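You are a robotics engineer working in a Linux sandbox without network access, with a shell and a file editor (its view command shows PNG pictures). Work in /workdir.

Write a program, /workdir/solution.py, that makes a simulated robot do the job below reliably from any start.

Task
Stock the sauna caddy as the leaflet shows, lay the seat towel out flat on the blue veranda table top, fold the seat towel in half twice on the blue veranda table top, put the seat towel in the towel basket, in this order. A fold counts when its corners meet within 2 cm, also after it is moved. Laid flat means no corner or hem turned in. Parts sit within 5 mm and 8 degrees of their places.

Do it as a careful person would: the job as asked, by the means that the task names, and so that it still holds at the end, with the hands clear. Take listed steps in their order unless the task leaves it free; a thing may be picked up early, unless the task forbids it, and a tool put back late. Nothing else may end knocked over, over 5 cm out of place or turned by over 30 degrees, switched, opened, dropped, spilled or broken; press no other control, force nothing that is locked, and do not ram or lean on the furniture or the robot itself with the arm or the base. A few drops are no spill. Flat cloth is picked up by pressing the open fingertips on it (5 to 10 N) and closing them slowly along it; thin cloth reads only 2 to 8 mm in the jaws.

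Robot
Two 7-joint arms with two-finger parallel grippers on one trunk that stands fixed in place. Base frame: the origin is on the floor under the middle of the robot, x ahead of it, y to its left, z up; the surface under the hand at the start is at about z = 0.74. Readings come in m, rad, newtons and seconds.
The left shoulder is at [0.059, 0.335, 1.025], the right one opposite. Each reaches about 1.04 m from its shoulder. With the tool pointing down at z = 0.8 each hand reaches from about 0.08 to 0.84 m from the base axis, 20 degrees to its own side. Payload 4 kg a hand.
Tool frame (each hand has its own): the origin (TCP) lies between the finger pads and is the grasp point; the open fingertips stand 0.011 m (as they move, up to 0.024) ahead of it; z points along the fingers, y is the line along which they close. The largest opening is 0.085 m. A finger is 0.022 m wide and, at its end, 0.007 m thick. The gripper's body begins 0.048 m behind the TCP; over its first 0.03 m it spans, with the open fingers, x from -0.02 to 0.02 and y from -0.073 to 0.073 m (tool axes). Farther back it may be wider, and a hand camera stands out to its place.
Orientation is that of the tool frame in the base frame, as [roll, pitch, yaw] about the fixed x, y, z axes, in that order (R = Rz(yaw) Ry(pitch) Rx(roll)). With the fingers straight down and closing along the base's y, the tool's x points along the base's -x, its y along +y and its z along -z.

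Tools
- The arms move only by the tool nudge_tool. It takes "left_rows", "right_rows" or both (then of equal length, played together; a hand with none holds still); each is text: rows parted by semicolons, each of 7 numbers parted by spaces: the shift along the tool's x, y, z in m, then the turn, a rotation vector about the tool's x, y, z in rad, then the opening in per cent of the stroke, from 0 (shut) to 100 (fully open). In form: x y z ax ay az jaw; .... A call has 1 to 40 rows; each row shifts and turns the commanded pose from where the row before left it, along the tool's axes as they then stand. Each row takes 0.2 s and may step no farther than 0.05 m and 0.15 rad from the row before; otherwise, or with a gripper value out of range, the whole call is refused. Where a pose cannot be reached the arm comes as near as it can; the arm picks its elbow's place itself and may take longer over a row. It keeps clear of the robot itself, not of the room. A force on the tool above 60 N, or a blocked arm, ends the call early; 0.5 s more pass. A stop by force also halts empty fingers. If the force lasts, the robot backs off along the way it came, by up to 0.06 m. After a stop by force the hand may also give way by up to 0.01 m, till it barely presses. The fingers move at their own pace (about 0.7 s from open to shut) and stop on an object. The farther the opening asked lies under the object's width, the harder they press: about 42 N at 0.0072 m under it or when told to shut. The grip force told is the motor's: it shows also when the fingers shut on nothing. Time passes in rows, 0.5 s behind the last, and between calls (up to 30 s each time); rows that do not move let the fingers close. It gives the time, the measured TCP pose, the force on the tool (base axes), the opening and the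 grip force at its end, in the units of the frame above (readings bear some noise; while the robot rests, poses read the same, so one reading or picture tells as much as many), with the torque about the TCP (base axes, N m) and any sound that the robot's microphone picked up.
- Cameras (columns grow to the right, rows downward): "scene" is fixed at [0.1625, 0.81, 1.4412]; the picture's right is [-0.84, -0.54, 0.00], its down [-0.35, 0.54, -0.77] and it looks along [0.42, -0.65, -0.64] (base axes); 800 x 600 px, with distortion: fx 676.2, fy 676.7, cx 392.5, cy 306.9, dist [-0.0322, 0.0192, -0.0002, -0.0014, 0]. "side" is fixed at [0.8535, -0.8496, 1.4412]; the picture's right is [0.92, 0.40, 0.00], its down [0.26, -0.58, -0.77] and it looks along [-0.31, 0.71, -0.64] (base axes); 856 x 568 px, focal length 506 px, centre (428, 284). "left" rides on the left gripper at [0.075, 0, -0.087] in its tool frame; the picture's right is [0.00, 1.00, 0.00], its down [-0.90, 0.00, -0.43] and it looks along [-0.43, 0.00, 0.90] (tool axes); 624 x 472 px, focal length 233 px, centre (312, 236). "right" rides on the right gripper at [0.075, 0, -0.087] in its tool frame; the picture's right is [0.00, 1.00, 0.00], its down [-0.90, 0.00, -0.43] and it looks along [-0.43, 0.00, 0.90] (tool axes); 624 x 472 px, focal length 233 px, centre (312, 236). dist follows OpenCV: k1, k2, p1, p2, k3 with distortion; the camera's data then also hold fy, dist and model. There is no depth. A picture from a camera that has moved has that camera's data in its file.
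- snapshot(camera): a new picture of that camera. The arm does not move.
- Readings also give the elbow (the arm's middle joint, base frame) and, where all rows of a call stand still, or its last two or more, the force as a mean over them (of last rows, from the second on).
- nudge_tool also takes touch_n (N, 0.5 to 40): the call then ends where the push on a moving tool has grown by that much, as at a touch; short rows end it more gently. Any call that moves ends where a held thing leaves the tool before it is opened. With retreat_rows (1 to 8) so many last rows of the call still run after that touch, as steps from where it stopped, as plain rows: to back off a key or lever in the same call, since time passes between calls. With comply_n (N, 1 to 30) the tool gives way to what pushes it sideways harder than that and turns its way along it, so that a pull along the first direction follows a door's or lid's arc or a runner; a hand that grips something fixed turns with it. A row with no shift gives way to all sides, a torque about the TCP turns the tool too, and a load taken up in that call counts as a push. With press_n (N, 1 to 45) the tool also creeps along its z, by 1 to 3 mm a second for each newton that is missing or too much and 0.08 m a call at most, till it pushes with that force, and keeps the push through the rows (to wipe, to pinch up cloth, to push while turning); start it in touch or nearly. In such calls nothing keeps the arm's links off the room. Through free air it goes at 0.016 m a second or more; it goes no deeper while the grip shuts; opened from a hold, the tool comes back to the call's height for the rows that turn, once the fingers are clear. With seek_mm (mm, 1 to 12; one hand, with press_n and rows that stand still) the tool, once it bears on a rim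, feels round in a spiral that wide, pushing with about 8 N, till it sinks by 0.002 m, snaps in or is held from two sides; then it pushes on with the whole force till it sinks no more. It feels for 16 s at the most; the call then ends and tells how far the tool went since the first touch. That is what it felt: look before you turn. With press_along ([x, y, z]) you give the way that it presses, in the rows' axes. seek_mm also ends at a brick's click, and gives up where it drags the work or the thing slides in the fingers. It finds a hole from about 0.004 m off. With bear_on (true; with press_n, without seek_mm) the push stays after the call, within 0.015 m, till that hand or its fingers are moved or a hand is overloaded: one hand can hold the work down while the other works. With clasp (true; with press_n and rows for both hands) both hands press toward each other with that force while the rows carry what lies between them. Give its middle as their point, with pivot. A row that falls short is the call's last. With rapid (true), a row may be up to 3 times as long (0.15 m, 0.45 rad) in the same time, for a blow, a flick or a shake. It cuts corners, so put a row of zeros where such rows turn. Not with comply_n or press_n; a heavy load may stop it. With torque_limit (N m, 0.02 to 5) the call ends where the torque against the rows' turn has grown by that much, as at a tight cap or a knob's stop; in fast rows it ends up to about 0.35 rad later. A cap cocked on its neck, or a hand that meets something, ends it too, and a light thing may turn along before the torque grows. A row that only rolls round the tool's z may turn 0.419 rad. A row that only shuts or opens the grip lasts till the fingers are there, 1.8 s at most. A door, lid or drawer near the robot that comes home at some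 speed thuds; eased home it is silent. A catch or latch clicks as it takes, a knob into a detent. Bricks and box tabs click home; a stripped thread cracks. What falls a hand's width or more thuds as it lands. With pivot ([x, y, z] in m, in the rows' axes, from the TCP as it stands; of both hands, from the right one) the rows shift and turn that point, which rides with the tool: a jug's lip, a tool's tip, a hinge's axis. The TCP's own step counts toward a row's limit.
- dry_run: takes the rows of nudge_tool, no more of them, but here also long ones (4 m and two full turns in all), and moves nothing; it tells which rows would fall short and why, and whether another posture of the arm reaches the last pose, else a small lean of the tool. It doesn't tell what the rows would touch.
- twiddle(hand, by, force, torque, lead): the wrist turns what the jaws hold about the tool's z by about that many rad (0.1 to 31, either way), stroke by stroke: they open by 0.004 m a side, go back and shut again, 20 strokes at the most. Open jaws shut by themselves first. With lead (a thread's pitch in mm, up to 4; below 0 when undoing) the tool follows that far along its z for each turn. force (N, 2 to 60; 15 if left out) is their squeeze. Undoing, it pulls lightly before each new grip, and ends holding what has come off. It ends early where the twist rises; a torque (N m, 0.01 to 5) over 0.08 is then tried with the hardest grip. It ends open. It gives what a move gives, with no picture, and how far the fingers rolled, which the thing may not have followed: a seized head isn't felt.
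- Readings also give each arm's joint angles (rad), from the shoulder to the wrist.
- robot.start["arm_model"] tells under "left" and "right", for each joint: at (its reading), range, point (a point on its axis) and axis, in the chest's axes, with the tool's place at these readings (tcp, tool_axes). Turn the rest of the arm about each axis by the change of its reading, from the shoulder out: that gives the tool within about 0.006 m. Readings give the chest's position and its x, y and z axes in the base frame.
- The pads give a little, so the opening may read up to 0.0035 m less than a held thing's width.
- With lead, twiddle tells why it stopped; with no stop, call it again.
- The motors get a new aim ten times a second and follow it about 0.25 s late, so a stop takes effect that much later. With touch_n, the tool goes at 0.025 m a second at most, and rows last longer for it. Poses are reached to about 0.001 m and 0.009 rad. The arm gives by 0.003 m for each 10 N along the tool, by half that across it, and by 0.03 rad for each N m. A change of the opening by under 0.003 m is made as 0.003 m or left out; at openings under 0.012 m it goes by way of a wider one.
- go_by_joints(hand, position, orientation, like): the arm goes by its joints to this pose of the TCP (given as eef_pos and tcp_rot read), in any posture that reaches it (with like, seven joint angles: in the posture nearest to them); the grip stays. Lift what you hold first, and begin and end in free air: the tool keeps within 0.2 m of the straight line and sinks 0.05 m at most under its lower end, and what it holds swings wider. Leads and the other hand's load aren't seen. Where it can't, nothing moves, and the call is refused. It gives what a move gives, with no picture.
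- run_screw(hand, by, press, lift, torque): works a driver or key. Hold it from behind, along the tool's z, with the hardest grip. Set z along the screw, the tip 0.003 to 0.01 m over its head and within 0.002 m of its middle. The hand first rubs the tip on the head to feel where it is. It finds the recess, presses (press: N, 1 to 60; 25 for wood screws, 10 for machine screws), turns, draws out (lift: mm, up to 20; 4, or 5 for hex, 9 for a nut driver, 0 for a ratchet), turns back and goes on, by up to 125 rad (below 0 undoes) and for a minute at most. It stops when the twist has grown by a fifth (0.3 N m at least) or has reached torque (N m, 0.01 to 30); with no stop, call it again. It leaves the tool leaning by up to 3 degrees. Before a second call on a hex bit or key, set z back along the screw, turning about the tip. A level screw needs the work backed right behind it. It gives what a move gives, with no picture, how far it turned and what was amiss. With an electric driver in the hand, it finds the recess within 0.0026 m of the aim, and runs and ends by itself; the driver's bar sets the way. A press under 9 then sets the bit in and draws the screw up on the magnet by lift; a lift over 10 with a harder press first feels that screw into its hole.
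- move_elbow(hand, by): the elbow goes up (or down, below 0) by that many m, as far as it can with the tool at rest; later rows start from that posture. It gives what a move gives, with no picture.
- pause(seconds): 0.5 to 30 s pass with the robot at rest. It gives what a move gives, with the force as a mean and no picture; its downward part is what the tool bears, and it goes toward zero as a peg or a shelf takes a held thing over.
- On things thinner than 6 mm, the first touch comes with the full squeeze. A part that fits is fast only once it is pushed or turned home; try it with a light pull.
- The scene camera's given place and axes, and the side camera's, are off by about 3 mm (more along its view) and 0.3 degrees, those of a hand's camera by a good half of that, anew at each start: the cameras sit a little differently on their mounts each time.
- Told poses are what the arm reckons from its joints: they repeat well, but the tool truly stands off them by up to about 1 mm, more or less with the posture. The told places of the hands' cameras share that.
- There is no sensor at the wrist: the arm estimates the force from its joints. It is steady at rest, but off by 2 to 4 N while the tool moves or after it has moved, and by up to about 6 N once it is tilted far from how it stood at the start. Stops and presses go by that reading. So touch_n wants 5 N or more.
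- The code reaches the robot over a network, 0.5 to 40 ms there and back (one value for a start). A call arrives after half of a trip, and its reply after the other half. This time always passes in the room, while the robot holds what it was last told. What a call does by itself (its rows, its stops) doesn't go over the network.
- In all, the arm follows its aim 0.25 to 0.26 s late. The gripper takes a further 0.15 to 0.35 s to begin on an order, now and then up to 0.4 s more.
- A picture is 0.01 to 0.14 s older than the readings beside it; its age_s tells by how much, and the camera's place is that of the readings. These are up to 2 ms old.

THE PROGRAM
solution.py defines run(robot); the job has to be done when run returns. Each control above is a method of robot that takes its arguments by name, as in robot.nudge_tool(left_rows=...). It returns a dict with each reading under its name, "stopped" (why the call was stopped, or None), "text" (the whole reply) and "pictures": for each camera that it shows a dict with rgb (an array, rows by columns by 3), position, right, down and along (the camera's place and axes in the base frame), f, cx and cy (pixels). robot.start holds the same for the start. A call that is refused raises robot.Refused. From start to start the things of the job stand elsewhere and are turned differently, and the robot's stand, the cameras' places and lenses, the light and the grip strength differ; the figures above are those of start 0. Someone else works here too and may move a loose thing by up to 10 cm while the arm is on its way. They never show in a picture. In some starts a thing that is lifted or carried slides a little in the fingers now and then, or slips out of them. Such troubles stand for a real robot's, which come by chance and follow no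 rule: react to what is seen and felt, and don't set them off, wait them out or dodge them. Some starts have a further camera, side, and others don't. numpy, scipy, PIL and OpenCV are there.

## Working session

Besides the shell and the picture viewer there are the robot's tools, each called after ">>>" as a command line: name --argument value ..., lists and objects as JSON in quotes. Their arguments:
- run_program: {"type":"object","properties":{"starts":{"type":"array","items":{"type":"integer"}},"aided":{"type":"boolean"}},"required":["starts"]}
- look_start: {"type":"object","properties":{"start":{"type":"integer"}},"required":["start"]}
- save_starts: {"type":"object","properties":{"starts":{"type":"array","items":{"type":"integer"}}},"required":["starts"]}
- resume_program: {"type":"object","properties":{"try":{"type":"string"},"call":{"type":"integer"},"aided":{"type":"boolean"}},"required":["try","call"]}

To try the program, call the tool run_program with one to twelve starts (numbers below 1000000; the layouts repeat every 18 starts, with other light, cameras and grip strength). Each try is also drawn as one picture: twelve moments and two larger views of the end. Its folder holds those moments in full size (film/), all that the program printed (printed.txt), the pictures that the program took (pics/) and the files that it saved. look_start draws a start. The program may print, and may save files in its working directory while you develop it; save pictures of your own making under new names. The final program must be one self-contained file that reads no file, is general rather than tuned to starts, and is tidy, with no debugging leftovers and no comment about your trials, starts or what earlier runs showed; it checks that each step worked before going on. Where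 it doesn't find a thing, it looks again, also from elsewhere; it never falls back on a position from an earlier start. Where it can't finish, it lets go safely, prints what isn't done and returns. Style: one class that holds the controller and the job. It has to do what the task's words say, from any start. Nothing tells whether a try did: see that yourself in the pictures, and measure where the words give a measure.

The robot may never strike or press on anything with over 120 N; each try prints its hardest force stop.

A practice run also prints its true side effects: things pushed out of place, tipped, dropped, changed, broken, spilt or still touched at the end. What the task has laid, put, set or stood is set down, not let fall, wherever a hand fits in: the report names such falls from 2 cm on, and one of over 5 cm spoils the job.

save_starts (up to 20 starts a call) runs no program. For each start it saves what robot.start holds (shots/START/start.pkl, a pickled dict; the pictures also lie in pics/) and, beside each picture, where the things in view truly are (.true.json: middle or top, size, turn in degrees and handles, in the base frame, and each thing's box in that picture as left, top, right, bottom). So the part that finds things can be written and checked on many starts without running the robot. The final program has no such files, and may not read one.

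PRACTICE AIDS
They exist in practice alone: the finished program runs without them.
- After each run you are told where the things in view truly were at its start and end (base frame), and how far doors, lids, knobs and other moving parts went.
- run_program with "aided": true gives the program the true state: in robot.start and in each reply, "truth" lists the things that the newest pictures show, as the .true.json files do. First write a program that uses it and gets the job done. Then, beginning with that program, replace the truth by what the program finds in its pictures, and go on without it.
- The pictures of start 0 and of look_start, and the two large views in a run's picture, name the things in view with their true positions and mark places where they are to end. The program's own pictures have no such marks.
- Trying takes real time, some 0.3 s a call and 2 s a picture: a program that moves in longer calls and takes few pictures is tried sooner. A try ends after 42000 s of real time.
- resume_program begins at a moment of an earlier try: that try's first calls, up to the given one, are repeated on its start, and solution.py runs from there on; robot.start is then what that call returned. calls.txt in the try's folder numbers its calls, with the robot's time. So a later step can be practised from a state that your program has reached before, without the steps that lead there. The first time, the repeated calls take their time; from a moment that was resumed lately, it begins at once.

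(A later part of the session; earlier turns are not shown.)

```bash
cd /workdir/dev && sed -n 545,935p core.py
```

```text
        self.twist = {}
        self.last_held = np.zeros(2)
        self.stalled = 0
        self.loose = {}
        self.stocked = []

    # ---- arms ----

    def tool(self, hand):
        """The measured place and axes of a tool."""
        return (np.array(self.state[hand + "_eef_pos"]),
                Rotation.from_euler("xyz", self.state[hand + "_tcp_rot"]).as_matrix())

    def width(self, hand):
        return self.state[hand + "_gripper_width"]

    def resync(self, hand):
        """Take the measured pose as the hand's goal."""
        place, axes = self.tool(hand)
        yaw, pitch, roll = Rotation.from_matrix(axes * [-1, 1, -1]).as_euler("ZYX")
        old = self.goal[hand]
        self.goal[hand] = Pose(*place, old.yaw + wrap(yaw - old.yaw), -pitch, roll, old.gap)

    def move(self, paths, pace=0.045, rest=0, **options):
        """Lead each hand of `paths` through its list of poses. Returns whether they arrived."""
        rows = {hand: [] for hand in paths}
        at = {hand: self.tool(hand) for hand in paths}
        for leg in zip(*paths.values()):
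            ends = dict(zip(paths, leg))
            count = max(int(np.ceil(max(np.linalg.norm(end[:3] - at[hand][0]) / pace,
                                        np.linalg.norm(np.subtract(end, self.goal[hand])[3:6]) / 0.12, 1)))
                        for hand, end in ends.items())
            for hand, end in ends.items():
                begin = np.array(self.goal[hand])
                begin[:3] = at[hand][0]
                for share in np.arange(1, count + 1) / count:
                    pose = Pose(*(begin + share * (end - begin)))
                    place, axes = at[hand]
                    at[hand] = np.array(pose[:3]), tool_axes(pose)
                    step = np.r_[(at[hand][0] - place) @ axes, Rotation.from_matrix(axes.T @ at[hand][1]).as_rotvec()]
                    rows[hand].append((step, end.gap))
                self.goal[hand] = end
        for hand in paths:
            rows[hand] += [(np.zeros(6), self.goal[hand].gap)] * rest
        for first in range(0, len(rows[hand]), 40):
            texts = {hand + "_rows": "; ".join(" ".join(f"{v:.5f}" for v in step) + f" {100 * np.clip(gap / STROKE, 0, 1):.1f}"
                                               for step, gap in rows[hand][first:first + 40]) for hand in paths}
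            self.state = self.robot.nudge_tool(**texts, **options)
            if self.state["stopped"] or "out of reach" in self.state["text"]:
                break
        arrived = not self.state["stopped"]
        for hand in paths:
            place, axes = self.tool(hand)
            miss = np.linalg.norm(place - at[hand][0])
            if self.state["stopped"] or miss > 0.01 or Rotation.from_matrix(axes.T @ at[hand][1]).magnitude() > 0.025:
                self.resync(hand)
            arrived = arrived and miss < 0.015
        return arrived

    def go(self, hand, *poses, **options):
        return self.move({hand: poses}, **options)

    def rise(self, hand, z):
        if self.goal[hand].z < z:
            self.go(hand, self.goal[hand]._replace(z=z))

    def set_gap(self, hand, gap, rest=1):
        """Move only the fingers."""
        self.goal[hand] = self.goal[hand]._replace(gap=gap)
        row = f"0 0 0 0 0 0 {100 * np.clip(gap / STROKE, 0, 1):.1f}"
        self.state = self.robot.nudge_tool(**{hand + "_rows": "; ".join([row] * (1 + rest))})

    def wrist_yaw(self, hand, place, yaw):
        """The turn equal to yaw that the wrist can reach at a place, and how far it is from the wrist's ends."""
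        azimuth = bearing(np.subtract(place[:2], SHOULDER[hand][:2]))
        wound = (SIDE[hand] * (yaw - azimuth) + 0.3) % (2 * np.pi) - 0.3
        return azimuth + SIDE[hand] * wound, min(wound - 0.12, 5.45 - wound)

    def spare_reach(self, hand, pose):
        """How far a pose lies inside what the arm's length and the wrist's bend allow."""
        arm = wrist(pose) - SHOULDER[hand]
        span = np.linalg.norm(arm)
        slant = np.arccos(np.clip((span ** 2 + FOREARM ** 2 - UPPER_ARM ** 2) / (2 * span * FOREARM), -1, 1))
        return min(0.728 - span, span - 0.245, 0.2 * (1.95 + slant - np.arccos(arm @ tool_axes(pose)[:, 2] / span)))

    def park_pose(self, hand):
        return Pose(0.4, 0.3 * SIDE[hand], 1.12, 0.2 * SIDE[hand], gap=self.goal[hand].gap)

    def home(self, hand):
        """Go to the parking place in the usual posture."""
        pose = self.park_pose(hand)
        self.rise(hand, 1.05)
        self.state = self.robot.go_by_joints(hand=hand, position=list(pose[:3]), like=POSTURE,
                                             orientation=Rotation.from_matrix(tool_axes(pose)).as_euler("xyz").tolist())
        self.goal[hand] = pose
        self.resync(hand)

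    # ---- pictures ----

    def look(self, hand):
        """A picture from a hand's camera, with its gradients and a mask of what the fingers leave free."""
        picture = self.robot.snapshot(camera=hand)["pictures"][hand]
        return self.make_view(hand, picture, self.tool(hand), self.width(hand))

    def make_view(self, hand, picture, tool, gap):
        rgb = np.asarray(picture["rgb"], np.float32) / 255
        told = np.array(picture["position"]), np.array([picture[key] for key in ("right", "down", "along")])
        view = remounted(dict(hand=hand, rgb=rgb, told=told, f=picture["f"], tool=tool,
                              centre=np.array([picture["cx"], picture["cy"]]) - 0.5), self.mount[hand])
        soft = view["soft"] = cv2.GaussianBlur(np.sqrt(rgb), (0, 0), 0.7)
        view["gx"], view["gy"] = (cv2.Sobel(soft, cv2.CV_32F, *order) / 8 for order in ((1, 0), (0, 1)))
        logs = np.log(soft ** 2 + 0.02)
        view["tint"] = np.dstack([logs[..., 0] - logs[..., 1], logs[..., 2] - logs[..., 1], logs.max(-1)])
        free = np.ones(rgb.shape[:2], np.float32)
        for box in hand_boxes(gap)[:6]:
            corners = project(view, tool[0] + box_points([box], 1.0) @ tool[1].T)
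            cv2.fillConvexPoly(free, cv2.convexHull(corners.astype(np.int32)), 0)
        view["free"] = cv2.erode(free, np.ones((9, 9), np.uint8), borderType=cv2.BORDER_CONSTANT, borderValue=0)
        return view

    # ---- the caddy ----

    def spot_caddy(self, view):
        """The caddy's frame by a match of its light top and dark holes, and how good the match is."""
        cell = 0.004
        grid = plane_grid(view["origin"][:2] - 0.6, view["origin"][:2] + 0.6, cell)
        pixels = project(view, raised(grid, CADDY_TOP))
        red = np.sqrt(cv2.GaussianBlur(view["rgb"][..., 0], (0, 0), 1.0))
        free = sample(view["free"], pixels)
        image = free * sample(red, pixels) + (1 - free) * 0.6
        patch = plane_grid((-0.184, -0.184), (0.186, 0.186), cell)
        best = (-1.0, None)
        for yaw in np.arange(0, 2 * np.pi, np.pi / 36):
            local = patch @ spin(yaw)
            outside = (np.abs(local) - np.array(CADDY_SIZE) / 2).max(-1)
            wood = outside < 0
            for part in PARTS:
                wood &= np.linalg.norm(local - part.hole, axis=-1) > radius(part) + HOLE_PLAY
            counted = (outside < 0.012).astype(np.float32)
            stencil = counted * (wood - wood.sum() / counted.sum()).astype(np.float32)
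            total, squares = (cv2.filter2D(values, -1, counted) for values in (image, image ** 2))
            spread = np.sqrt(np.maximum(squares - total ** 2 / counted.sum(), 0) + 0.002 * counted.sum())
            match = cv2.filter2D(image, -1, stencil) / (spread * np.linalg.norm(stencil))
            peak = np.unravel_index(np.argmax(match), match.shape)
            if match[peak] > best[0]:
                best = match[peak], np.r_[grid[peak], yaw]
        return best[1], best[0]

    def caddy_hits(self, view, frame, reach):
        """Where the caddy's edges show near their expected pixels: indices, pixels and normals."""
        points, tangents = caddy_edges()
        pixels, normals = image_normals(view, raised(placed(frame, points), CADDY_TOP), raised(tangents @ spin(frame[2]).T, 0))
        offsets = np.arange(-reach - 1, reach + 1.01, 0.5)
        lines = pixels[:, None] + offsets[:, None] * normals[:, None]
        profile = sample(cv2.GaussianBlur(view["rgb"][..., 0], (0, 0), 0.6), lines)
        fall = profile[:, :-2] - profile[:, 2:]
        peak = 1 + np.argmax(fall[:, 1:-1], axis=1)
        before, at, after = (fall[np.arange(len(fall)), peak + k] for k in (-1, 0, 1))
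        offset = offsets[peak + 1] + 0.25 * np.clip((after - before) / np.maximum(2 * at - before - after, 1e-6), -1, 1)
        clear = sample(view["free"], lines).min(1) > 0.5
        found = np.flatnonzero(clear & (at > 0.02) & (at >= before) & (at >= after))
        return found, (pixels + offset[:, None] * normals)[found], normals[found], clear.sum()

    def fit_caddy(self, views, frame, reaches=(5, 2.5, 1.5), calibrate=False):
        """Fit the caddy's frame to its edges, and the camera's mount too if asked. Returns frame and support."""
        hand, points = views[0]["hand"], caddy_edges()[0]
        values = np.r_[frame, 0.0, self.mount[hand]]
        free = 10 if calibrate else 4
        doubt = np.r_[0.02, 0.02, 0.2, 0.3, 0.002, 0.002, 0.004, [0.004] * 3]
        expected = np.r_[frame, np.zeros(7)]

        def misses(trial, hits, softness):
            trial = np.r_[trial, values[free:]]
            rims = raised(placed(trial, points), CADDY_TOP)
            gaps = np.concatenate([((project(remounted(view, trial[4:]), rims[found]) - pixels) * normals).sum(1) + trial[3]
                                   for view, (found, pixels, normals, _) in zip(views, hits)])
            return np.r_[gaps / (1 + (gaps / softness) ** 2) ** 0.35, 0.6 * ((trial - expected) / doubt)[:free]]

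        for reach in reaches:
            hits = [self.caddy_hits(remounted(view, values[4:]), values, reach) for view in views]
            fit = least_squares(misses, values[:free], args=(hits, reach / 4), x_scale=doubt[:free], max_nfev=15)
            values[:free] = fit.x
        support = np.sum(np.abs(misses(fit.x, hits, np.inf)[:-free]) < 0.7) / max(sum(hit[3] for hit in hits), 60)
        if calibrate and support > 0.5 and np.all(np.abs(values[4:]) < 4 * doubt[4:]):
            self.mount[hand] = values[4:]
        return values[:3], support

    def find_caddy(self, view):
        """The caddy's frame in a picture, tried both ways round, and its support."""
        frame = self.spot_caddy(view)[0]
        flipped = np.r_[placed(frame, (0, 0.009)), frame[2] + np.pi]
        guesses = [frame, flipped] + ([] if self.caddy is None else [self.caddy])
        return max((self.fit_caddy([view], guess) for guess in guesses), key=lambda fit: fit[1])

    def calibrate(self, views):
        """See the caddy from three more sides, to learn its place and how the left camera truly sits."""
        views = list(views)
        base = self.wrist_yaw("left", self.caddy, bearing(self.caddy[:2] - SHOULDER["left"][:2]) + 0.25)[0]
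        for turn, z in ((0.0, 0.97), (1.5, 0.92), (3.0, 0.95)):
            self.go("left", Pose(*self.caddy[:2], z, base + turn), rest=2)
            views.append(self.look("left"))
        frame, support = self.fit_caddy(views, self.caddy, (8, 4, 2, 1.5), calibrate=True)
        self.note("calibrated", frame, support, self.mount["left"] * 1000)
        if self.mount["left"].any():
            self.caddy = frame

    # ---- picking and placing ----

    def obstacles(self, spared):
        """All but one part, as upright posts: rows of x, y, radius, top."""
        posts = [(*place, radius(part), TABLE + height(part)) for part, place in self.loose.items() if part != spared]
        posts += [(*placed(self.caddy, part.hole), radius(part), CADDY_FLOOR + height(part))
                  for part in self.stocked if part != spared]
        if self.leaflet is not None:
            face = plane_grid((0.0, -0.21), (0.181, 0.211), 0.015).reshape(-1, 2)
            posts += list(np.c_[placed(self.leaflet, face), np.full(len(face), 0.01), TABLE + 0.015 + 1.45 * face[:, 0]])
        if self.basket is not None:
            posts += [(*place, 0.005, TABLE + BASKET[2]) for place in spaced(placed(self.basket, SQUARE * BASKET[:2]), 0.01)]
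            posts += [(*place, 0.003, CADDY_TOP) for place in spaced(placed(self.caddy, SQUARE * CADDY_SIZE), 0.01)]
        return np.array(posts).reshape(-1, 4)

    def clearance(self, pose, cloud, posts):
        """The least distance between a hand's points at a pose and the posts."""
        points = pose[:3] + cloud @ tool_axes(pose).T
        beside = np.linalg.norm(points[:, None, :2] - posts[:, :2], axis=-1) - posts[:, 2]
        return np.maximum(beside, points[:, None, 2] - posts[:, 3]).min(initial=1.0)

    def plan_grip(self, part, foot, pitches, play):
        """The pose in which the left hand best holds a part that stands at a place."""
        gap = 2 * radius(part) + 2 * play
        cloud = np.vstack([box_points(hand_boxes(gap)[:6], 0.012), box_points(hand_boxes(gap)[6:], 0.025)])
        posts = self.obstacles(part)
        posts = posts[np.linalg.norm(posts[:, :2] - foot[:2], axis=1) < 0.2]
        best = (-np.inf, None)
        for pitch in pitches:
            level = foot[2] + part.tips + 0.011 * abs(np.sin(pitch)) + tip_reach(2 * radius(part)) * np.cos(pitch)
            for angle in np.arange(0, 2 * np.pi, np.pi / 24):
                yaw, slack = self.wrist_yaw("left", foot, angle)
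                pose = Pose(*foot[:2], level, yaw, pitch, 0.0, gap)
                spare = self.spare_reach("left", pose._replace(z=level + TALLEST + 0.02 - TABLE))
                if slack > 0 and spare > 0:
                    merit = (min(self.clearance(pose, cloud, posts), 0.018) - 0.012 * abs(pitch)
                             - 0.0008 * abs(yaw - self.goal["left"].yaw) - 0.0004 * abs(yaw - 1.5))
                    if merit > best[0]:
                        best = merit, pose
        return best[1]

    def survey(self, turn):
        """Pictures of the table's left half; each turn takes them from other places."""
        views = []
        dx, dy = 0.05 * min(turn, 1) * heading(2.4 * turn)
        self.home("left")
        for x, y, pitch in ((0.38, 0.42, 0.2), (0.35, 0.26, 0.1), (0.38, 0.06, 0.2), (0.57, 0.1, 0.0), (0.58, 0.42, 0.0)):
            place = np.array([x + dx, y + dy])
            self.go("left", Pose(*place, 1.07, max(bearing(place - SHOULDER["left"][:2]) + 0.25, 0.0), pitch), rest=1)
            views.append(self.look("left"))
        return views

    def find_parts(self, views):
        """Note where the parts stand that are not yet in the caddy."""
        grid = plane_grid((0.18, -0.25), (0.9, 0.76), 0.002)
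        taken = (np.abs(within(self.caddy, grid)) < np.add(CADDY_SIZE, 0.03) / 2).all(-1)
        if self.leaflet is not None:
            local = within(self.leaflet, grid)
            taken |= (local[..., 0] > -0.01) & (np.abs(local[..., 1]) < LEAFLET[1] / 2)
        guesses = []
        for part in PARTS:
            if part not in self.stocked:
                rings = ring_match(views, part, grid, 0.002) * ~taken
                best = peaks(rings, 60, 5)
                feet = raised(grid[best], TABLE)
                for foot in feet[np.argsort(-rings[best] * (0.15 + colour_match(views, part, feet)))[:5]]:
                    foot, support = locate_part(views, part, foot, 0.005)
                    guesses.append((support ** 2 * colour_match(views, part, foot[None])[0], support, part, foot[:2]))
        self.loose = {}
        for merit, support, part, place in sorted(guesses, key=lambda guess: -guess[0]):
            apart = all(np.linalg.norm(place - other) > 0.03 for other in self.loose.values())
            if part not in self.loose and apart and support > 0.3 and merit > 0.035:
                self.loose[part] = place
                self.note("found", part.name, place, round(support, 2), round(merit, 3))

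    def take_stock(self, turn):
        """Find the caddy, the leaflet and the loose parts. Returns whether the caddy was found."""
        views = self.survey(turn)
        leaflet, contrast = find_leaflet(views)
        if contrast > 0.3:
            self.leaflet = leaflet
        caddy, support = max((self.find_caddy(view) for view in (views[0], views[-1])), key=lambda fit: fit[1])
        self.note("leaflet", leaflet, round(contrast, 2), "caddy", caddy, round(support, 2))
        if support < 0.45:
            return False
        self.caddy = caddy
        if not self.mount["left"].any():
            self.calibrate([views[0], views[-1]])
            views = [remounted(view, self.mount["left"]) for view in views]
        self.find_parts(views)
        return True

    def holds(self, part):
        return abs(self.width("left") - 2 * radius(part) + 0.001) < 0.0035

    def pick(self, part):
        """Grip a standing part. Returns the hand's pose, or None if the part is not where it was."""
        foot = raised(self.loose[part], TABLE)
        grip = self.plan_grip(part, foot, (0.0, 0.2, -0.2, 0.35, -0.35), 0.008)
        if grip is None:
            return None
        hover = grip._replace(z=TALLEST + 0.045 + 0.04 * abs(grip.pitch))
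        now = self.goal["left"]
        self.go("left", now._replace(z=max(now.z, hover.z)), hover, rest=1)
        seen, support = locate_part([self.look("left")], part, foot, 0.012)
        self.note("hover", part.name, np.round(grip, 3), np.round((seen - foot) * 1000, 1), round(support, 2))
        if support < 0.3:
            return None
        grip = grip._replace(x=seen[0], y=seen[1])
        self.go("left", grip._replace(z=hover.z - 0.015))
        if self.go("left", grip, touch_n=8):
            self.set_gap("left", 2 * radius(part) - 0.006)
            self.note("shut", self.width("left"), self.state["left_finger_force"])
            if self.holds(part):
                return self.goal["left"]
            self.set_gap("left", grip.gap)
        self.go("left", self.goal["left"]._replace(z=hover.z))
        return None

    def check_caddy(self):
        """Look whether the caddy still stands where it stood, and follow it if it has moved a little."""
        frame, support = self.fit_caddy([self.look("left")], self.caddy, (4, 2, 1.5))
        self.note("caddy", np.round((frame - self.caddy) * 1000, 1), round(support, 2))
        if support > 0.4:
            self.caddy = frame
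        return support > 0.25 and np.linalg.norm(frame[:2] - self.caddy[:2]) < 0.0015

    def seat(self, part, pose):
        """Lower the held part into its hole, feeling round it if the part meets the rim."""
        hole = placed(self.caddy, part.hole)
        for offset in ((0, 0), (0.002, 0), (-0.002, 0), (0, 0.002), (0, -0.002), (0.004, 0), (-0.004, 0)):
            x, y = placed(np.r_[hole, pose.yaw], offset)
            aim = pose._replace(x=x, y=y)
            self.go("left", self.goal["left"]._replace(z=pose.z + 0.024), aim._replace(z=pose.z + 0.024), rest=1)
            self.go("left", aim._replace(z=pose.z - 0.004), touch_n=6)
            self.note("down", offset, np.round((self.tool("left")[0] - aim[:3]) * 1000, 1))
            if self.tool("left")[0][2] < pose.z + 0.011:
                return True
        return False

    def let_go(self, part):
        self.set_gap("left", 2 * radius(part) + 0.008)
        self.rise("left", TALLEST + 0.045 + 0.04 * abs(self.goal["left"].pitch))

    def stock(self, part):
        """Move a part from the table to its hole. Returns whether it sits there."""
        grip = self.pick(part)
        if grip is None:
            return False
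        hole = raised(placed(self.caddy, part.hole), CADDY_FLOOR)
        pose = self.plan_grip(part, hole, (grip.pitch,), 0.004)
        lifted = grip._replace(z=grip.z + TALLEST + 0.012 - TABLE)
        if pose is not None and self.go("left", lifted) and self.holds(part):
            pose = pose._replace(gap=grip.gap)
            if self.go("left", pose._replace(z=lifted.z), rest=1) and self.holds(part) and self.check_caddy():
                x, y = placed(self.caddy, part.hole)
                self.go("left", pose._replace(x=x, y=y, z=pose.z + 0.035), rest=1)
                if self.holds(part) and self.check_caddy() and self.seat(part, pose):
                    self.let_go(part)
                    hole[:2] = placed(self.caddy, part.hole)
                    seen, support = locate_part([self.look("left")], part, hole, 0.006)
                    self.note("after", np.round((seen - hole) * 1000, 1), round(support, 2))
                    return support > 0.25
        if self.holds(part):
            self.go("left", self.goal["left"]._replace(z=lifted.z), lifted, grip._replace(z=grip.z + 0.02))
            self.go("left", grip._replace(z=grip.z - 0.004), touch_n=6)
        self.let_go(part)
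        return False

    def stock_caddy(self):
        """Put the parts in their holes in the leaflet's order, looking anew after each setback."""
        for turn in range(10):
            if self.take_stock(turn):
                for part in PARTS[len(self.stocked):]:
                    if part not in self.loose or not self.stock(part):
                        self.note("SETBACK", part.name)
                        break
                    del self.loose[part]
                    self.stocked.append(part)
                else:
                    return True
        return False

    # ---- seeing the towel ----
```

```bash
cd /workdir/dev && sed -n 935,1430p core.py
```

```text
    def room(self, points):
        """How far table points lie from the front edge, the basket, the caddy and the leaflet."""
        def from_box(frame, size):
            return np.linalg.norm(np.maximum(np.abs(within(frame, points)) - np.array(size[:2]) / 2, 0), axis=-1)

        stand = np.r_[placed(self.leaflet, (0.2, 0.0)), self.leaflet[2]]
        return np.stack([points[..., 0] - self.front, from_box(self.basket, BASKET), from_box(self.caddy, CADDY_SIZE),
                         from_box(stand, (0.4, LEAFLET[1]))], -1)

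    def look_down(self, hand, place, z):
        """A picture of the table round a place, at which the fingers point from a height."""
        away = unit(place - SHOULDER[hand][:2])
        yaw = SIDE[hand] * max(0.0, SIDE[hand] * bearing(away) + 0.25)
        for back in np.arange(0, 0.3, 0.01):
            pose = self.leaning(hand, place - back * away, z - TABLE, yaw, STROKE)
            if (z - TABLE) * np.linalg.norm(tool_axes(pose)[:2, 2]) < back + 0.005:
                break
        self.go(hand, pose, rest=2)
        return self.look(hand)

    def find_site(self):
        """Find the basket and the table's edge, and choose where the towel is to lie. Returns whether that worked."""
        for turn in range(4):
            shift = 0.05 * min(turn, 1) * heading(2.4 * turn)
            views = [self.look_down("right", shift + place, 1.12) for place in ((0.36, -0.2), (0.55, -0.3))]
            front, (basket, contrast) = table_front(views[0]), find_basket(views)
            self.note("front", front, "basket", basket, round(contrast, 2))
            if front is not None and contrast > 0.4:
                self.front, self.basket = front, basket
                sites = plane_grid((0.35, -0.25), (0.65, 0.25), 0.005).reshape(-1, 2)
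                spare = self.room(sites[:, None] + spaced(SQUARE * TOWEL[::-1], 0.02)).min(1) - (0.055, 0.08, 0.09, 0.06)
                crowding = np.sum(np.minimum(spare, 0) ** 2, axis=1) + 0.02 * np.sum((sites - (0.48, 0.0)) ** 2, axis=1)
                self.site = sites[np.argmin(crowding)]
                self.note("site", self.site, spare[np.argmin(crowding)])
                self.park("right")
                return True
        return False

    def map_towel(self, view):
        grid = plane_grid((self.front, self.basket[1] - 0.1), (self.front + TABLE_DEPTH - 0.05, self.caddy[1] + 0.1), CELL)
        return map_cloth(view, grid, np.all(self.room(grid) > (0.005, 0.008, 0.008, 0.008), axis=-1))

    def see_towel(self, place, z=1.13):
        """Look at the towel, from higher up or farther aside until all of it shows."""
        cloth = None
        for turn in range(4):
            cloth = self.map_towel(self.look_down("left", place + (0.01, 0.0), min(z + 0.04 * turn, 1.2)))
            if cloth is None:
                place = self.site + 0.12 * heading(2.4 * turn)
            elif cloth.cut:
                place = (cloth.outline.min(0) + cloth.outline.max(0)) / 2
            else:
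                break
        return cloth

    # ---- handling the towel ----

    def leaning(self, hand, place, lift, yaw, gap, tilt=(0.0, 0.0), other=None):
        """The most upright reachable pose with the fingertips over a place, clear of the other arm if its pose is given.

        Near the table both fingertips stay equally high, but for a tilt that is asked."""
        azimuth = bearing(np.subtract(place, SHOULDER[hand][:2]))
        yaw = azimuth + SIDE[hand] * np.clip(SIDE[hand] * (yaw - azimuth), 0.13, 5.4)
        away = heading(azimuth - yaw) * np.sign(np.linalg.norm(place - SHOULDER[hand][:2]) - 0.35)
        ways = [unit(away * (1, 0)), away] if lift < 0.03 and gap > 0.037 else [away]
        for way, lean in ((way, lean) for way in ways for lean in np.arange(0, 0.6 if way[1] == 0 else 1.2, 0.02)):
            ahead, aside = np.sin(lean) * way + tilt @ spin(yaw)
            pose = Pose(0, 0, 0, yaw, np.arcsin(np.clip(ahead / np.sqrt(1 - aside ** 2), -1, 1)), np.arcsin(aside), gap)
            axes = tool_axes(pose)
            tips = raised(place, TABLE + lift + np.abs(axes[2, :2]) @ (0.011, gap / 2 + 0.005))
            pose = Pose(*(tips - tip_reach(gap) * axes[:, 2]), *pose[3:])
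            clear = other is None or cdist([wrist(pose)], forearm(OTHER[hand], other)).min() > 0.115
            if clear and self.spare_reach(hand, pose) > 0.012:
                break
        return pose

    def nearest_yaw(self, hand, place, way):
        """The yaw nearest to the hand's own in which its fingers close along a way."""
        yaws = [self.wrist_yaw(hand, place, bearing(way) + turn) for turn in (np.pi / 2, -np.pi / 2)]
        return sorted(yaws, key=lambda choice: abs(choice[0] - self.goal[hand].yaw) + 10 * (choice[1] < 0))[0][0]

    def fits(self, hand, pose):
        """Whether a hand reaches a pose and has room there."""
        posts = self.obstacles(None)
        posts = posts[np.linalg.norm(posts[:, :2] - pose[:2], axis=1) < 0.2]
        return self.spare_reach(hand, pose) > 0.01 and self.clearance(pose, box_points(hand_boxes(pose.gap), 0.02), posts) > 0.004

    def apart(self, *poses):
        """The least distance between the hands in two poses."""
        one, other = (pose[:3] + box_points(hand_boxes(pose.gap), 0.025) @ tool_axes(pose).T for pose in poses)
        return cdist(one, other).min()

    def park(self, *hands):
        """Take empty hands up and out of the way."""
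        paths = {}
        for hand in hands:
            now = self.goal[hand]
            paths[hand] = [now if now.z > 0.88 else self.leaning(hand, now[:2], 0.13, now.yaw, now.gap),
                           self.park_pose(hand)._replace(gap=STROKE)]
        if not self.move(paths):
            for hand in hands:
                self.home(hand)

    def hands_at(self, hold, gap):
        places = {hand: hold[:2] + SIDE[hand] * hold.span / 2 * heading(hold.angle) for hand in SIDE}
        poses = {}
        for hand in sorted(SIDE, key=lambda hand: -places[hand][0]):
            tilt = hold.tilt * forward(hold) - SIDE[hand] * 3 * max(0.0, 0.17 - hold.span) * heading(hold.angle)
            poses[hand] = self.leaning(hand, places[hand], hold.lift, hold.angle + self.twist[hand], gap, tilt, poses.get(OTHER[hand]))
        return {hand: poses[hand] for hand in SIDE}

    def carry(self, *holds, gap=0.0, pace=0.04, **options):
        """Lead both hands together through some holds. Returns whether they arrived."""
        steps = []
        for hold in holds:
            change = np.subtract(hold, self.hold)
            count = int(np.ceil(max((np.linalg.norm(change[:3]) + abs(change[4]) / 2) / pace, abs(change[3]) / 0.1, 1)))
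            steps += [self.hands_at(Hold(*(self.hold + change * (k + 1) / count)), gap) for k in range(count)]
            self.hold = hold
        return self.move({hand: [step[hand] for step in steps] for hand in SIDE}, **options)

    def measure_hold(self):
        """Take the hold from where the shut fingertips are."""
        self.hold = hold_between(*(place + tip_reach(0) * axes[:, 2] - TABLE * UP for place, axes in map(self.tool, SIDE)))

    def grips(self, *hands):
        return all(self.goal[hand].gap == 0 and self.width(hand) > 0.0007 for hand in hands)

    def pinch(self, poses, drift=(0.0, 0.0)):
        """Close the fingertips slowly along the cloth and ease it off the table. Returns whether all hands have cloth.

        With a drift, the hands move that way as they close, so that the fingers on that side stand still."""
        closing = {}
        for hand, pose in poses.items():
            self.go(hand, pose._replace(z=pose.z - 0.006), touch_n=6)
            self.note("touch", hand, np.round(pose, 3), round(self.tool(hand)[0][2] - pose.z, 4))
            gaps = np.linspace(pose.gap, 0.0, 1 + round(pose.gap / 0.0056))
            late = np.r_[gaps[0], gaps[:-1]]  # the fingers follow a row behind the arm
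            sag = np.abs(tool_axes(pose)[2, 1:]) @ [late / 2, [tip_reach(gap) for gap in late]]
            levels = self.tool(hand)[0][2] - 0.0035 + 0.8 * (sag - sag[0])
            places = pose[:2] + np.outer(pose.gap - late, drift) / 2 + np.outer(np.arange(len(gaps)) % 2, 0.001 * heading(pose.yaw))
            closing[hand] = [Pose(*place, z, *pose[3:6], gap) for place, z, gap in zip(places, levels, gaps)]
        self.move(closing, rest=3)
        self.note("shut", [(self.width(hand), self.state[hand + "_ft_force"]) for hand in poses])
        self.move({hand: [path[-1]._replace(z=path[-1].z + rise) for rise in np.geomspace(0.0015, 0.02, 9)]
                   for hand, path in closing.items()}, rest=1)
        self.note("eased", [self.width(hand) for hand in poses])
        self.peek(*poses)
        return self.grips(*poses)

    def drop(self, *hands):
        """Open the fingers where they are and leave."""
        self.move({hand: [self.goal[hand]._replace(z=self.goal[hand].z + 0.001, gap=0.03)] for hand in hands}, rest=3)
        self.park(*hands)

    def pinch_tip(self, hand, tip, inward):
        """Pinch the cloth just inside a tip of its outline, and deeper in if that fails."""
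        for depth in (0.02, 0.035, 0.06):
            place = tip + depth * inward
            pose = self.leaning(hand, place, 0.0, self.nearest_yaw(hand, place, inward), 0.04)
            if self.fits(hand, pose) and pose.x > self.front + 0.015 and self.apart(pose, self.goal[OTHER[hand]]) > 0.03:
                above = self.leaning(hand, place, 0.14, pose.yaw, pose.gap)
                if self.go(hand, above, pose._replace(z=pose.z + 0.04)) and self.pinch({hand: pose}):
                    return True
                self.set_gap(hand, 0.04, rest=2)
                self.go(hand, above)
        return False

    def choose_twist(self, holds, gap):
        """Turn each hand's camera inward or outward, so that both have room in some holds. Returns whether they do."""
        options = {hand: [] for hand in SIDE}
        for halves in range(-1, 4):
            self.twist = {hand: SIDE[hand] * np.pi * halves for hand in SIDE}
            for hand in SIDE:
                poses = [self.hands_at(hold, gap)[hand] for hold in holds]
                strain = max(abs(pose.yaw - hold.angle - self.twist[hand]) for pose, hold in zip(poses, holds))
                if strain < 0.5 and all(self.fits(hand, pose) for pose in poses):
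                    options[hand].append((self.twist[hand], 0.05 * strain + 0.0005 * halves, poses))
        best = -np.inf
        for (left, left_cost, left_poses), (right, right_cost, right_poses) in product(*options.values()):
            apart = min(0.05, *map(self.apart, left_poses, right_poses))
            if apart > 0.02 and apart - left_cost - right_cost > best:
                best, self.twist = apart - left_cost - right_cost, {"left": left, "right": right}
        return best > -np.inf

    def plan_lay(self, grip, gap, end, way, length):
        """The holds that lift cloth till a length hangs free and draw it down along a way to an end; None without room."""
        high = Hold(*(end[:2] - (length + 0.035) * way), end.lift + length + 0.045, end.angle, grip.span)
        holds = [grip, Hold(*(2 * np.array(grip[:2]) + high[:2]) / 3, high.lift, grip.angle, grip.span), high,
                 high._replace(lift=length + 0.012), shifted(high, 0.05 * way)._replace(lift=length - 0.012),
                 shifted(end, -0.02 * way, 0.018), end, shifted(end, 0.018 * way)]
        if grip.x - grip.span / 2 * abs(np.cos(grip.angle)) > self.front + 0.012 and self.choose_twist(holds, gap):
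            return holds
        self.note("no room", np.round(grip, 3), np.round(end, 3))
        return None

    def pinch_pair(self, hold, gap, least=0.0007):
        """Pinch the cloth at both places of a hold, closing across the line between them.

        A tilt pins the cloth under the forward or rear fingers. Returns whether both jaws hold the least thickness."""
        poses = self.hands_at(hold, gap)
        drift = np.sign(hold.tilt) * forward(hold)
        self.park(*SIDE)
        self.hold = Hold(0.45, 0.0, 0.25, np.pi / 2, 0.5)
        ready = self.move({hand: [pose] for hand, pose in self.hands_at(self.hold, gap).items()})
        ready = ready and self.carry(hold._replace(lift=0.14), gap=gap)
        ready = ready and self.move({hand: [pose._replace(z=pose.z + 0.025)] for hand, pose in poses.items()}, rest=1)
        self.hold = shifted(hold, gap / 2 * drift, 0.02)
        return ready and self.pinch(poses, drift) and all(self.width(hand) > least for hand in SIDE)

    def hang(self, *holds):
        """Lift the pinched cloth through some holds and let it come to rest. Returns whether both hands still have it."""
        hung = self.carry(self.hold._replace(lift=0.05), *holds, rest=5) and self.grips(*SIDE)
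        self.note("hung", hung, [self.width(hand) for hand in SIDE])
        self.true_corners("hung")
        return hung

    def lay(self, holds, gap, least=0.0007):
        """Carry out a planned lay, if the jaws catch cloth of some least thickness. Returns whether all went well."""
        if not self.pinch_pair(holds[0], gap, least):
            self.drop(*SIDE)
        elif self.hang(*holds[1:4]) and self.carry(*holds[4:-1], pace=self.LANDING):
            self.release(holds[-1])
            return True
        else:
            self.abandon()
        return False

    def release(self, hold):
        """Open the fingers on the way to a hold, and leave."""
        self.peek(*SIDE)
        self.carry(hold, gap=0.036, rest=3)
        self.carry(hold._replace(lift=0.15), gap=0.036)
        self.park(*SIDE)

    def abandon(self):
        """Set down in the clear whatever the hands still hold."""
        holding = [hand for hand in SIDE if self.grips(hand)]
        if holding and all(self.goal[hand].gap == 0 for hand in SIDE):
            self.measure_hold()
            aside = sum(SIDE[hand] for hand in holding) * self.hold.span / 2
            self.carry(self.hold._replace(lift=max(self.hold.lift, 0.25)),
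                       Hold(self.site[0], self.site[1] - aside / 2, 0.4, np.pi / 2, self.hold.span))
        if len(holding) == 2:
            self.carry(Hold(self.site[0] + 0.08, self.site[1], 0.02, np.pi / 2, min(self.hold.span, 0.3)))
        elif holding:
            hand = holding[0]
            self.park(OTHER[hand])
            self.go(hand, *(self.leaning(hand, self.site + (ahead, SIDE[hand] * aside), lift, 0.0, 0.0)
                            for ahead, aside, lift in ((0.0, -0.05, 0.4), (0.05, 0.12, 0.02))))
        self.drop(*SIDE)

    def draw_out(self, hand):
        """Hang the towel from one hand, draw it along the table, and pinch its tail with the other hand."""
        way = np.array([0.0, SIDE[hand]])
        here, line = np.array(self.goal[hand][:2]), self.site + (0.02, 0.0)
        self.go(OTHER[hand], self.park_pose(OTHER[hand])._replace(y=line[1] - 0.45 * SIDE[hand], yaw=-0.6 * SIDE[hand]))
        self.go(hand, self.leaning(hand, (2 * here + line) / 3, 0.2, self.goal[hand].yaw, 0.0),
                self.leaning(hand, line - 0.18 * way, 0.55, 0.0, 0.0), rest=4)
        if not self.grips(hand):
            return False
        self.go(hand, *(self.leaning(hand, line + along * way, lift, 0.0, 0.0) for along, lift in ((0.0, 0.4), (0.19, 0.19), (0.23, 0.16))),
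                pace=0.035)
        cloth = self.map_towel(self.look_down(OTHER[hand], line - 0.16 * way + (0.03, 0.0), 1.02)) if self.grips(hand) else None
        self.tell("kite")
        if cloth is None:
            return False
        tail = find_tip(cloth, -way)
        corners = [corner for corner in find_corners(cloth) if (corner[0] - tail[0]) @ way < 0.05]
        self.note("corners", np.round(corners, 3).tolist())
        return self.pinch_tip(OTHER[hand], *min(corners or [tail], key=lambda corner: corner[0] @ way))

    def stretch(self):
        """Lift the towel by both hands and part them until it is taut. Returns whether both still have it."""
        self.measure_hold()
        self.twist = {hand: np.pi * np.round(self.goal[hand].yaw / np.pi) - np.pi / 2 for hand in SIDE}
        place = np.array(self.goal["left"][:2]), np.array(self.goal["right"][:2])
        self.move({hand: [self.leaning(hand, at, 0.17, self.twist[hand] + self.hold.angle, 0.0)] for hand, at in zip(SIDE, place)})
        self.hold = self.hold._replace(lift=0.17)
        if self.grips(*SIDE) and self.carry(Hold(*self.site, 0.3, np.pi / 2, min(self.hold.span, 0.3))):
            self.carry(self.hold._replace(span=0.51), touch_n=5)
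            self.measure_hold()
            self.note("span", self.hold.span)
            self.carry(self.hold._replace(span=self.hold.span - 0.012))
        return self.grips(*SIDE)

    def open_heap(self, cloth, turn):
        """Take the towel by a tip and by the corner that then hangs lowest, and lay it down stretched between them."""
        middle = cloth.outline.mean(0)
        tips = sorted((find_tip(cloth, heading(angle)) for angle in np.arange(0, 2 * np.pi, np.pi / 8)),
                      key=lambda found: -np.linalg.norm(found[0] - middle))
        corners = sorted(find_corners(cloth), key=lambda found: bluntness(cloth, found[0], (0.018, 0.035, 0.05)))
        tips = [(tip, inward) for tip, inward in corners[turn % 3 // 2:] + tips[2 * (turn % 4):]
                if np.all(self.room(tip + 0.02 * inward) > (0.02, 0.06, 0.07, 0.05))]
        tip, inward = tips[0] if tips else (middle, unit(self.site - middle))
        hand = "left" if tip[1] > middle[1] else "right"
        self.park(*SIDE)
        if not self.pinch_tip(hand, tip, inward):
            return self.park(hand)
        for passes in range(3):
            if not (self.draw_out(hand) and self.stretch()):
                return self.abandon()
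            if self.hold.span > 0.36 or passes == 2:
                break
            self.carry(self.hold._replace(lift=0.06, span=min(self.hold.span, 0.28)))
            self.drop(hand)
            hand = OTHER[hand]
        line = self.site + (0.11, 0.0) + np.arange(-0.3, 0.3, 0.005)[:, None] * (0, 1)
        free = line[np.all(self.room(line) > (0.0, 0.075, 0.085, 0.045), axis=1) | (np.abs(line - self.site)[:, 1] < 0.15)]
        end = Hold(*free.mean(0), 0.008, np.pi / 2, min(self.hold.span, np.ptp(free[:, 1])))
        if not self.carry(shifted(end, (-0.3, 0.0), 0.31)._replace(span=self.hold.span), shifted(end, (-0.12, 0.0), 0.12), end, pace=0.03):
            return self.abandon()
        self.release(end)

    def lay_by_hem(self, hem):
        """Take a hem by its ends and lay the towel out behind it. Returns whether there was room to try."""
        line = hem.line
        inward = leftward(line[-1] - line[0])
        ends = [end + 0.014 * unit(inner - end) + 0.012 * inward for end, inner in (line[:2], line[:-3:-1])]
        right, left = sorted(ends, key=lambda end: end[1] + 0.4 * end[0] * (line[0, 1] + line[-1, 1]) / 2)
        grip = hold_between(*raised([left, right], 0.0))
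        if hem.drop == TOWEL[1]:
            angle, way = np.pi / 2, heading(np.pi if inward[0] < 0 and hem.merit > 0.8 else 0.0)
        else:
            angle = 0.0 if left[0] > right[0] else np.pi
            way = heading(angle + np.pi / 2)
        for short in (0.02, 0.04, 0.06):
            end = self.site + (hem.drop / 2 - short) * way
            holds = self.plan_lay(grip, 0.04, Hold(*end, 0.004, angle, grip.span), way, hem.drop - 0.02)
            if holds is not None:
                self.last_held = end
                self.lay(holds, 0.04)
                return True
        return False

    def smooth(self, corners):
        """Skim outward over each pair of opposite corners, just clear of the flat cloth."""
        outward = unit(unit(corners - np.roll(corners, 1, 0)) + unit(corners - np.roll(corners, -1, 0)))
        self.park(*SIDE)
        for pair in ((0, 2), (1, 3)):
            paths = {}
            for hand, k in zip(SIDE, sorted(pair, key=lambda k: -corners[k, 1])):
                yaw = self.nearest_yaw(hand, corners[k], outward[k])
                for beyond, turn in product((0.02, 0.005, -0.01), (0.0, SIDE[hand] * np.pi, -SIDE[hand] * np.pi)):
                    path = [self.leaning(hand, corners[k] + along * outward[k], lift, yaw + turn, 0.0)
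                            for along, lift in ((-0.07, 0.13), (-0.07, 0.025), (-0.07, 0.004), (beyond, 0.004), (beyond, 0.13))]
                    if abs(path[3].yaw - yaw - turn) < 0.5 and self.fits(hand, path[3]):
                        paths[hand] = path
                        break
            self.note("skim", {hand: np.round(path[3][:4], 2) for hand, path in paths.items()})
            if paths and self.move({hand: path[:2] for hand, path in paths.items()}):
                self.move({hand: path[2:4] for hand, path in paths.items()}, pace=0.02)
                self.move({hand: path[4:] for hand, path in paths.items()})
        self.park(*SIDE)

    def lies_as(self, cloth, size, stray, misfit):
        """The corners, long side first, if the cloth lies as a rectangle of a size within some limits; otherwise None."""
        if cloth is None or cloth.cut:
            return None
        corners, strayed = fit_sheet(cloth)
        sides = np.linalg.norm(np.roll(corners, -1, 0) - corners, axis=1)
        first = int(sides[0] + sides[2] < sides[1] + sides[3])
        errors = np.roll(sides, -first) - np.tile(size, 2)
        self.note("sheet", np.round(errors * 1000), "stray", round(strayed * 1000, 1), "area", round(cloth.area / np.prod(size), 3))
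        return np.roll(corners, -first, 0) if strayed < stray and np.abs(errors).max() < misfit else None

    def spread(self, cloth, turn):
        """Open the towel further: by a hem where one shows, otherwise by its tips."""
        hems = find_hems(cloth) if self.stalled < 3 else []
        hems.sort(key=lambda hem: 0.15 * (np.linalg.norm(hem.line[[0, -1]].mean(0) - self.last_held) < 0.09) - hem.merit)
        self.note("hems", [(np.round(hem.line[[0, -1]], 3).tolist(), round(hem.merit, 2)) for hem in hems[:3]])
        if any(self.lay_by_hem(hem) for hem in hems[:8]):
            self.stalled = self.stalled + 1 if cloth.area < 0.75 * np.prod(TOWEL) else 0
        else:
            self.stalled = 0
            self.open_heap(cloth, turn)

    def fold_first(self, corners):
        """Fold the flat towel across its long side: lift it by the line of the crease and draw it down again."""
        near, far = sorted(((corners[0] + corners[1]) / 2, (corners[2] + corners[3]) / 2), key=lambda end: end[0])
        inset = 0.014 * unit(far - near)
        grip = hold_between(*raised([near + inset, far - inset], 0.0))
        way, length = heading(np.pi / 2), TOWEL[0] / 2 - 0.02
        holds = self.plan_lay(grip, 0.054, Hold(*(self.site + (length / 2 + 0.01) * way), 0.004, np.pi, grip.span), way, length)
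        self.note("STEP first")
        if holds is not None:
            self.lay(holds, 0.054, least=0.0017)
        return holds is not None

    def fold(self, corners, angle, length, grips, depth, least, over=0.0, aside=0.0, skew=0.0):
        """Bring one edge over to the opposite one. The hands stand along an angle, at two distances from the right end.

        They grip some way from the loose corners, which then spring flat by themselves."""
        pairs = np.split(corners[np.argsort(corners @ heading(angle - np.pi / 2))], 2)
        ends = [sorted(pair, key=lambda corner: -corner @ heading(angle)) for pair in pairs]
        goal, edge = (hold_between(*raised(right + np.outer(grips, unit(left - right)), 0.0)) for left, right in ends)
        gap, flap = depth + 0.012, length / 2 - depth
        grip = shifted(edge, (gap / 2 - depth) * forward(edge))._replace(tilt=-0.05)
        goal = shifted(goal, aside * heading(goal.angle))._replace(angle=goal.angle - skew)
        way = forward(goal)
        arc = [shifted(goal, (length / 2 + flap * np.cos(swing)) * way, 0.85 * flap * np.sin(swing))
               ._replace(tilt=-self.LEAN2 * max(0.0, swing - 1.2) / 1.1) for swing in np.arange(0.5, 2.4, 0.3)]
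        goal = goal._replace(tilt=-self.LEAN2)
        landing = shifted(goal, (depth + 0.012) * way, 0.035), shifted(goal, (depth - over) * way, 0.014)
        if not (self.choose_twist([grip, *arc, *landing], gap) and self.pinch_pair(grip, gap, least)):
            return self.drop(*SIDE)
        self.true_corners("pinched")
        if not self.carry(*arc, pace=0.03, rest=1):
            return self.abandon()
        self.carry(*landing, pace=0.015, rest=1)
        self.true_corners("down")
        self.carry(shifted(self.hold, -0.012 * way), gap=0.028, rest=3)
        self.peek(*SIDE)
        self.carry(goal._replace(lift=self.SKIM), gap=0.028, pace=0.012)
        self.carry(shifted(goal, -0.01 * way, 0.13)._replace(tilt=0.0), gap=0.028)
        self.park(*SIDE)

    def turn_stack(self, middle, place, turn):
        """Slide the folded towel under the right hand's open fingers to a place, and turn it on the way."""
        path = [self.leaning("right", middle + share * (place - middle), 0.0, share * turn - 0.6, STROKE)
                for share in np.linspace(0, 1, 4 + int(8 * abs(turn)))]
        self.park("left")
        if self.go("right", *(path[0]._replace(z=path[0].z + lift) for lift in (0.1, 0.025)), rest=1):
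            self.go("right", path[0], touch_n=5)
            lift = self.tool("right")[0][2] - path[0].z - 0.0005
            self.go("right", *(pose._replace(z=pose.z + lift) for pose in path), rest=1)
        self.park("right")

    def stow(self, corners):
        """Pinch the folded towel's last crease into a ridge, and draw the towel by it straight over the basket's rim."""
        depth, gap, way = self.DEPTH3, self.DEPTH3 + 0.012, heading(self.basket[2] - np.pi / 2)
        crease = corners[np.argsort(corners @ way)[2:]].mean(0)
        place, wall = crease - (depth - gap / 2) * way, self.basket[:2] - BASKET[1] / 2 * way
        pose = self.leaning("right", place, 0.0, self.nearest_yaw("right", place, way), gap, -0.07 * way)
        self.note("STEP stow")
        self.park("left")
        self.go("right", *(pose._replace(z=pose.z + lift) for lift in (0.1, 0.025)), rest=1)
        if not self.pinch({"right": pose}, -way):
            return self.drop("right")
        self.true_corners("pinched")
        path = [self.leaning("right", wall + along * way, lift, pose.yaw, 0.0) for along, lift in (
            (-0.06, 0.03), (-0.03, self.LIFT3), (0.02, self.LIFT3), (0.05, 0.045), (0.1, 0.035), (0.165, 0.02), (0.172, 0.014))]
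        self.go("right", *path[:3], pace=0.02)
        self.true_corners("rim")
        self.peek("right")
        self.go("right", *path[3:], pace=0.02)
        self.true_corners("in")
        self.go("right", self.leaning("right", wall + 0.177 * way, 0.018, pose.yaw, 0.03), rest=3)
        self.rise("right", 0.9)
        return True

    def tend_towel(self):
        """Spread, fold and stow the towel, going by how it lies after each step. Returns whether it ends in the basket."""
        stage, place, crease = HEAPED, self.site, heading(0.0)
        for turn in range(self.ROUNDS):
            cloth = self.see_towel(place, 1.13 if stage < QUARTERED else 1.0)
            self.tell("round")
            if cloth is None:
                continue
            place = self.site
            quarter = self.lies_as(cloth, np.array(TOWEL) / 2, 0.025, 0.03) if stage >= QUARTERED else None
            half = self.lies_as(cloth, (TOWEL[1], TOWEL[0] / 2), 0.015, 0.018) if stage >= HALVED and quarter is None else None
            whole = self.lies_as(cloth, TOWEL, *((0.009, 0.012) if stage >= SMOOTHED else (0.035, 0.025))) if quarter is None and half is None else None
            if quarter is not None:
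                self.inspect(quarter)
                way, across = heading(self.basket[2] - np.pi / 2), leftward(quarter[1] - quarter[0] + quarter[2] - quarter[3])
                swerve = wrap(bearing(way) - bearing(across * np.sign(across @ crease)))
                place, crease = self.basket[:2] - 0.255 * way, way
                if abs(swerve) > 0.09 or np.linalg.norm(quarter.mean(0) - place) > 0.012:
                    self.note("STEP turn", round(swerve, 2), quarter.mean(0) - place)
                    self.turn_stack(quarter.mean(0), place, swerve)
                elif self.stow(quarter):
                    return True
            elif half is not None:
                self.note("STEP second")
                self.fold(half, np.pi / 2, TOWEL[1], (TOWEL[0] / 2 - 0.018, self.INSET2), self.DEPTH2, 0.0027, self.OVER, -self.ASIDE)
                stage, place, crease = QUARTERED, half.mean(0) - (0.06, 0.0), heading(0.0)
            elif whole is not None and stage >= SMOOTHED and self.fold_first(whole):
                stage = HALVED
            elif whole is not None and stage < SMOOTHED:
                self.note("STEP smooth")
                self.smooth(whole)
                stage = SMOOTHED
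            else:
                self.note("STEP spread")
                self.spread(cloth, turn)
                stage = HEAPED
        return False


def run(robot):
    pass
```

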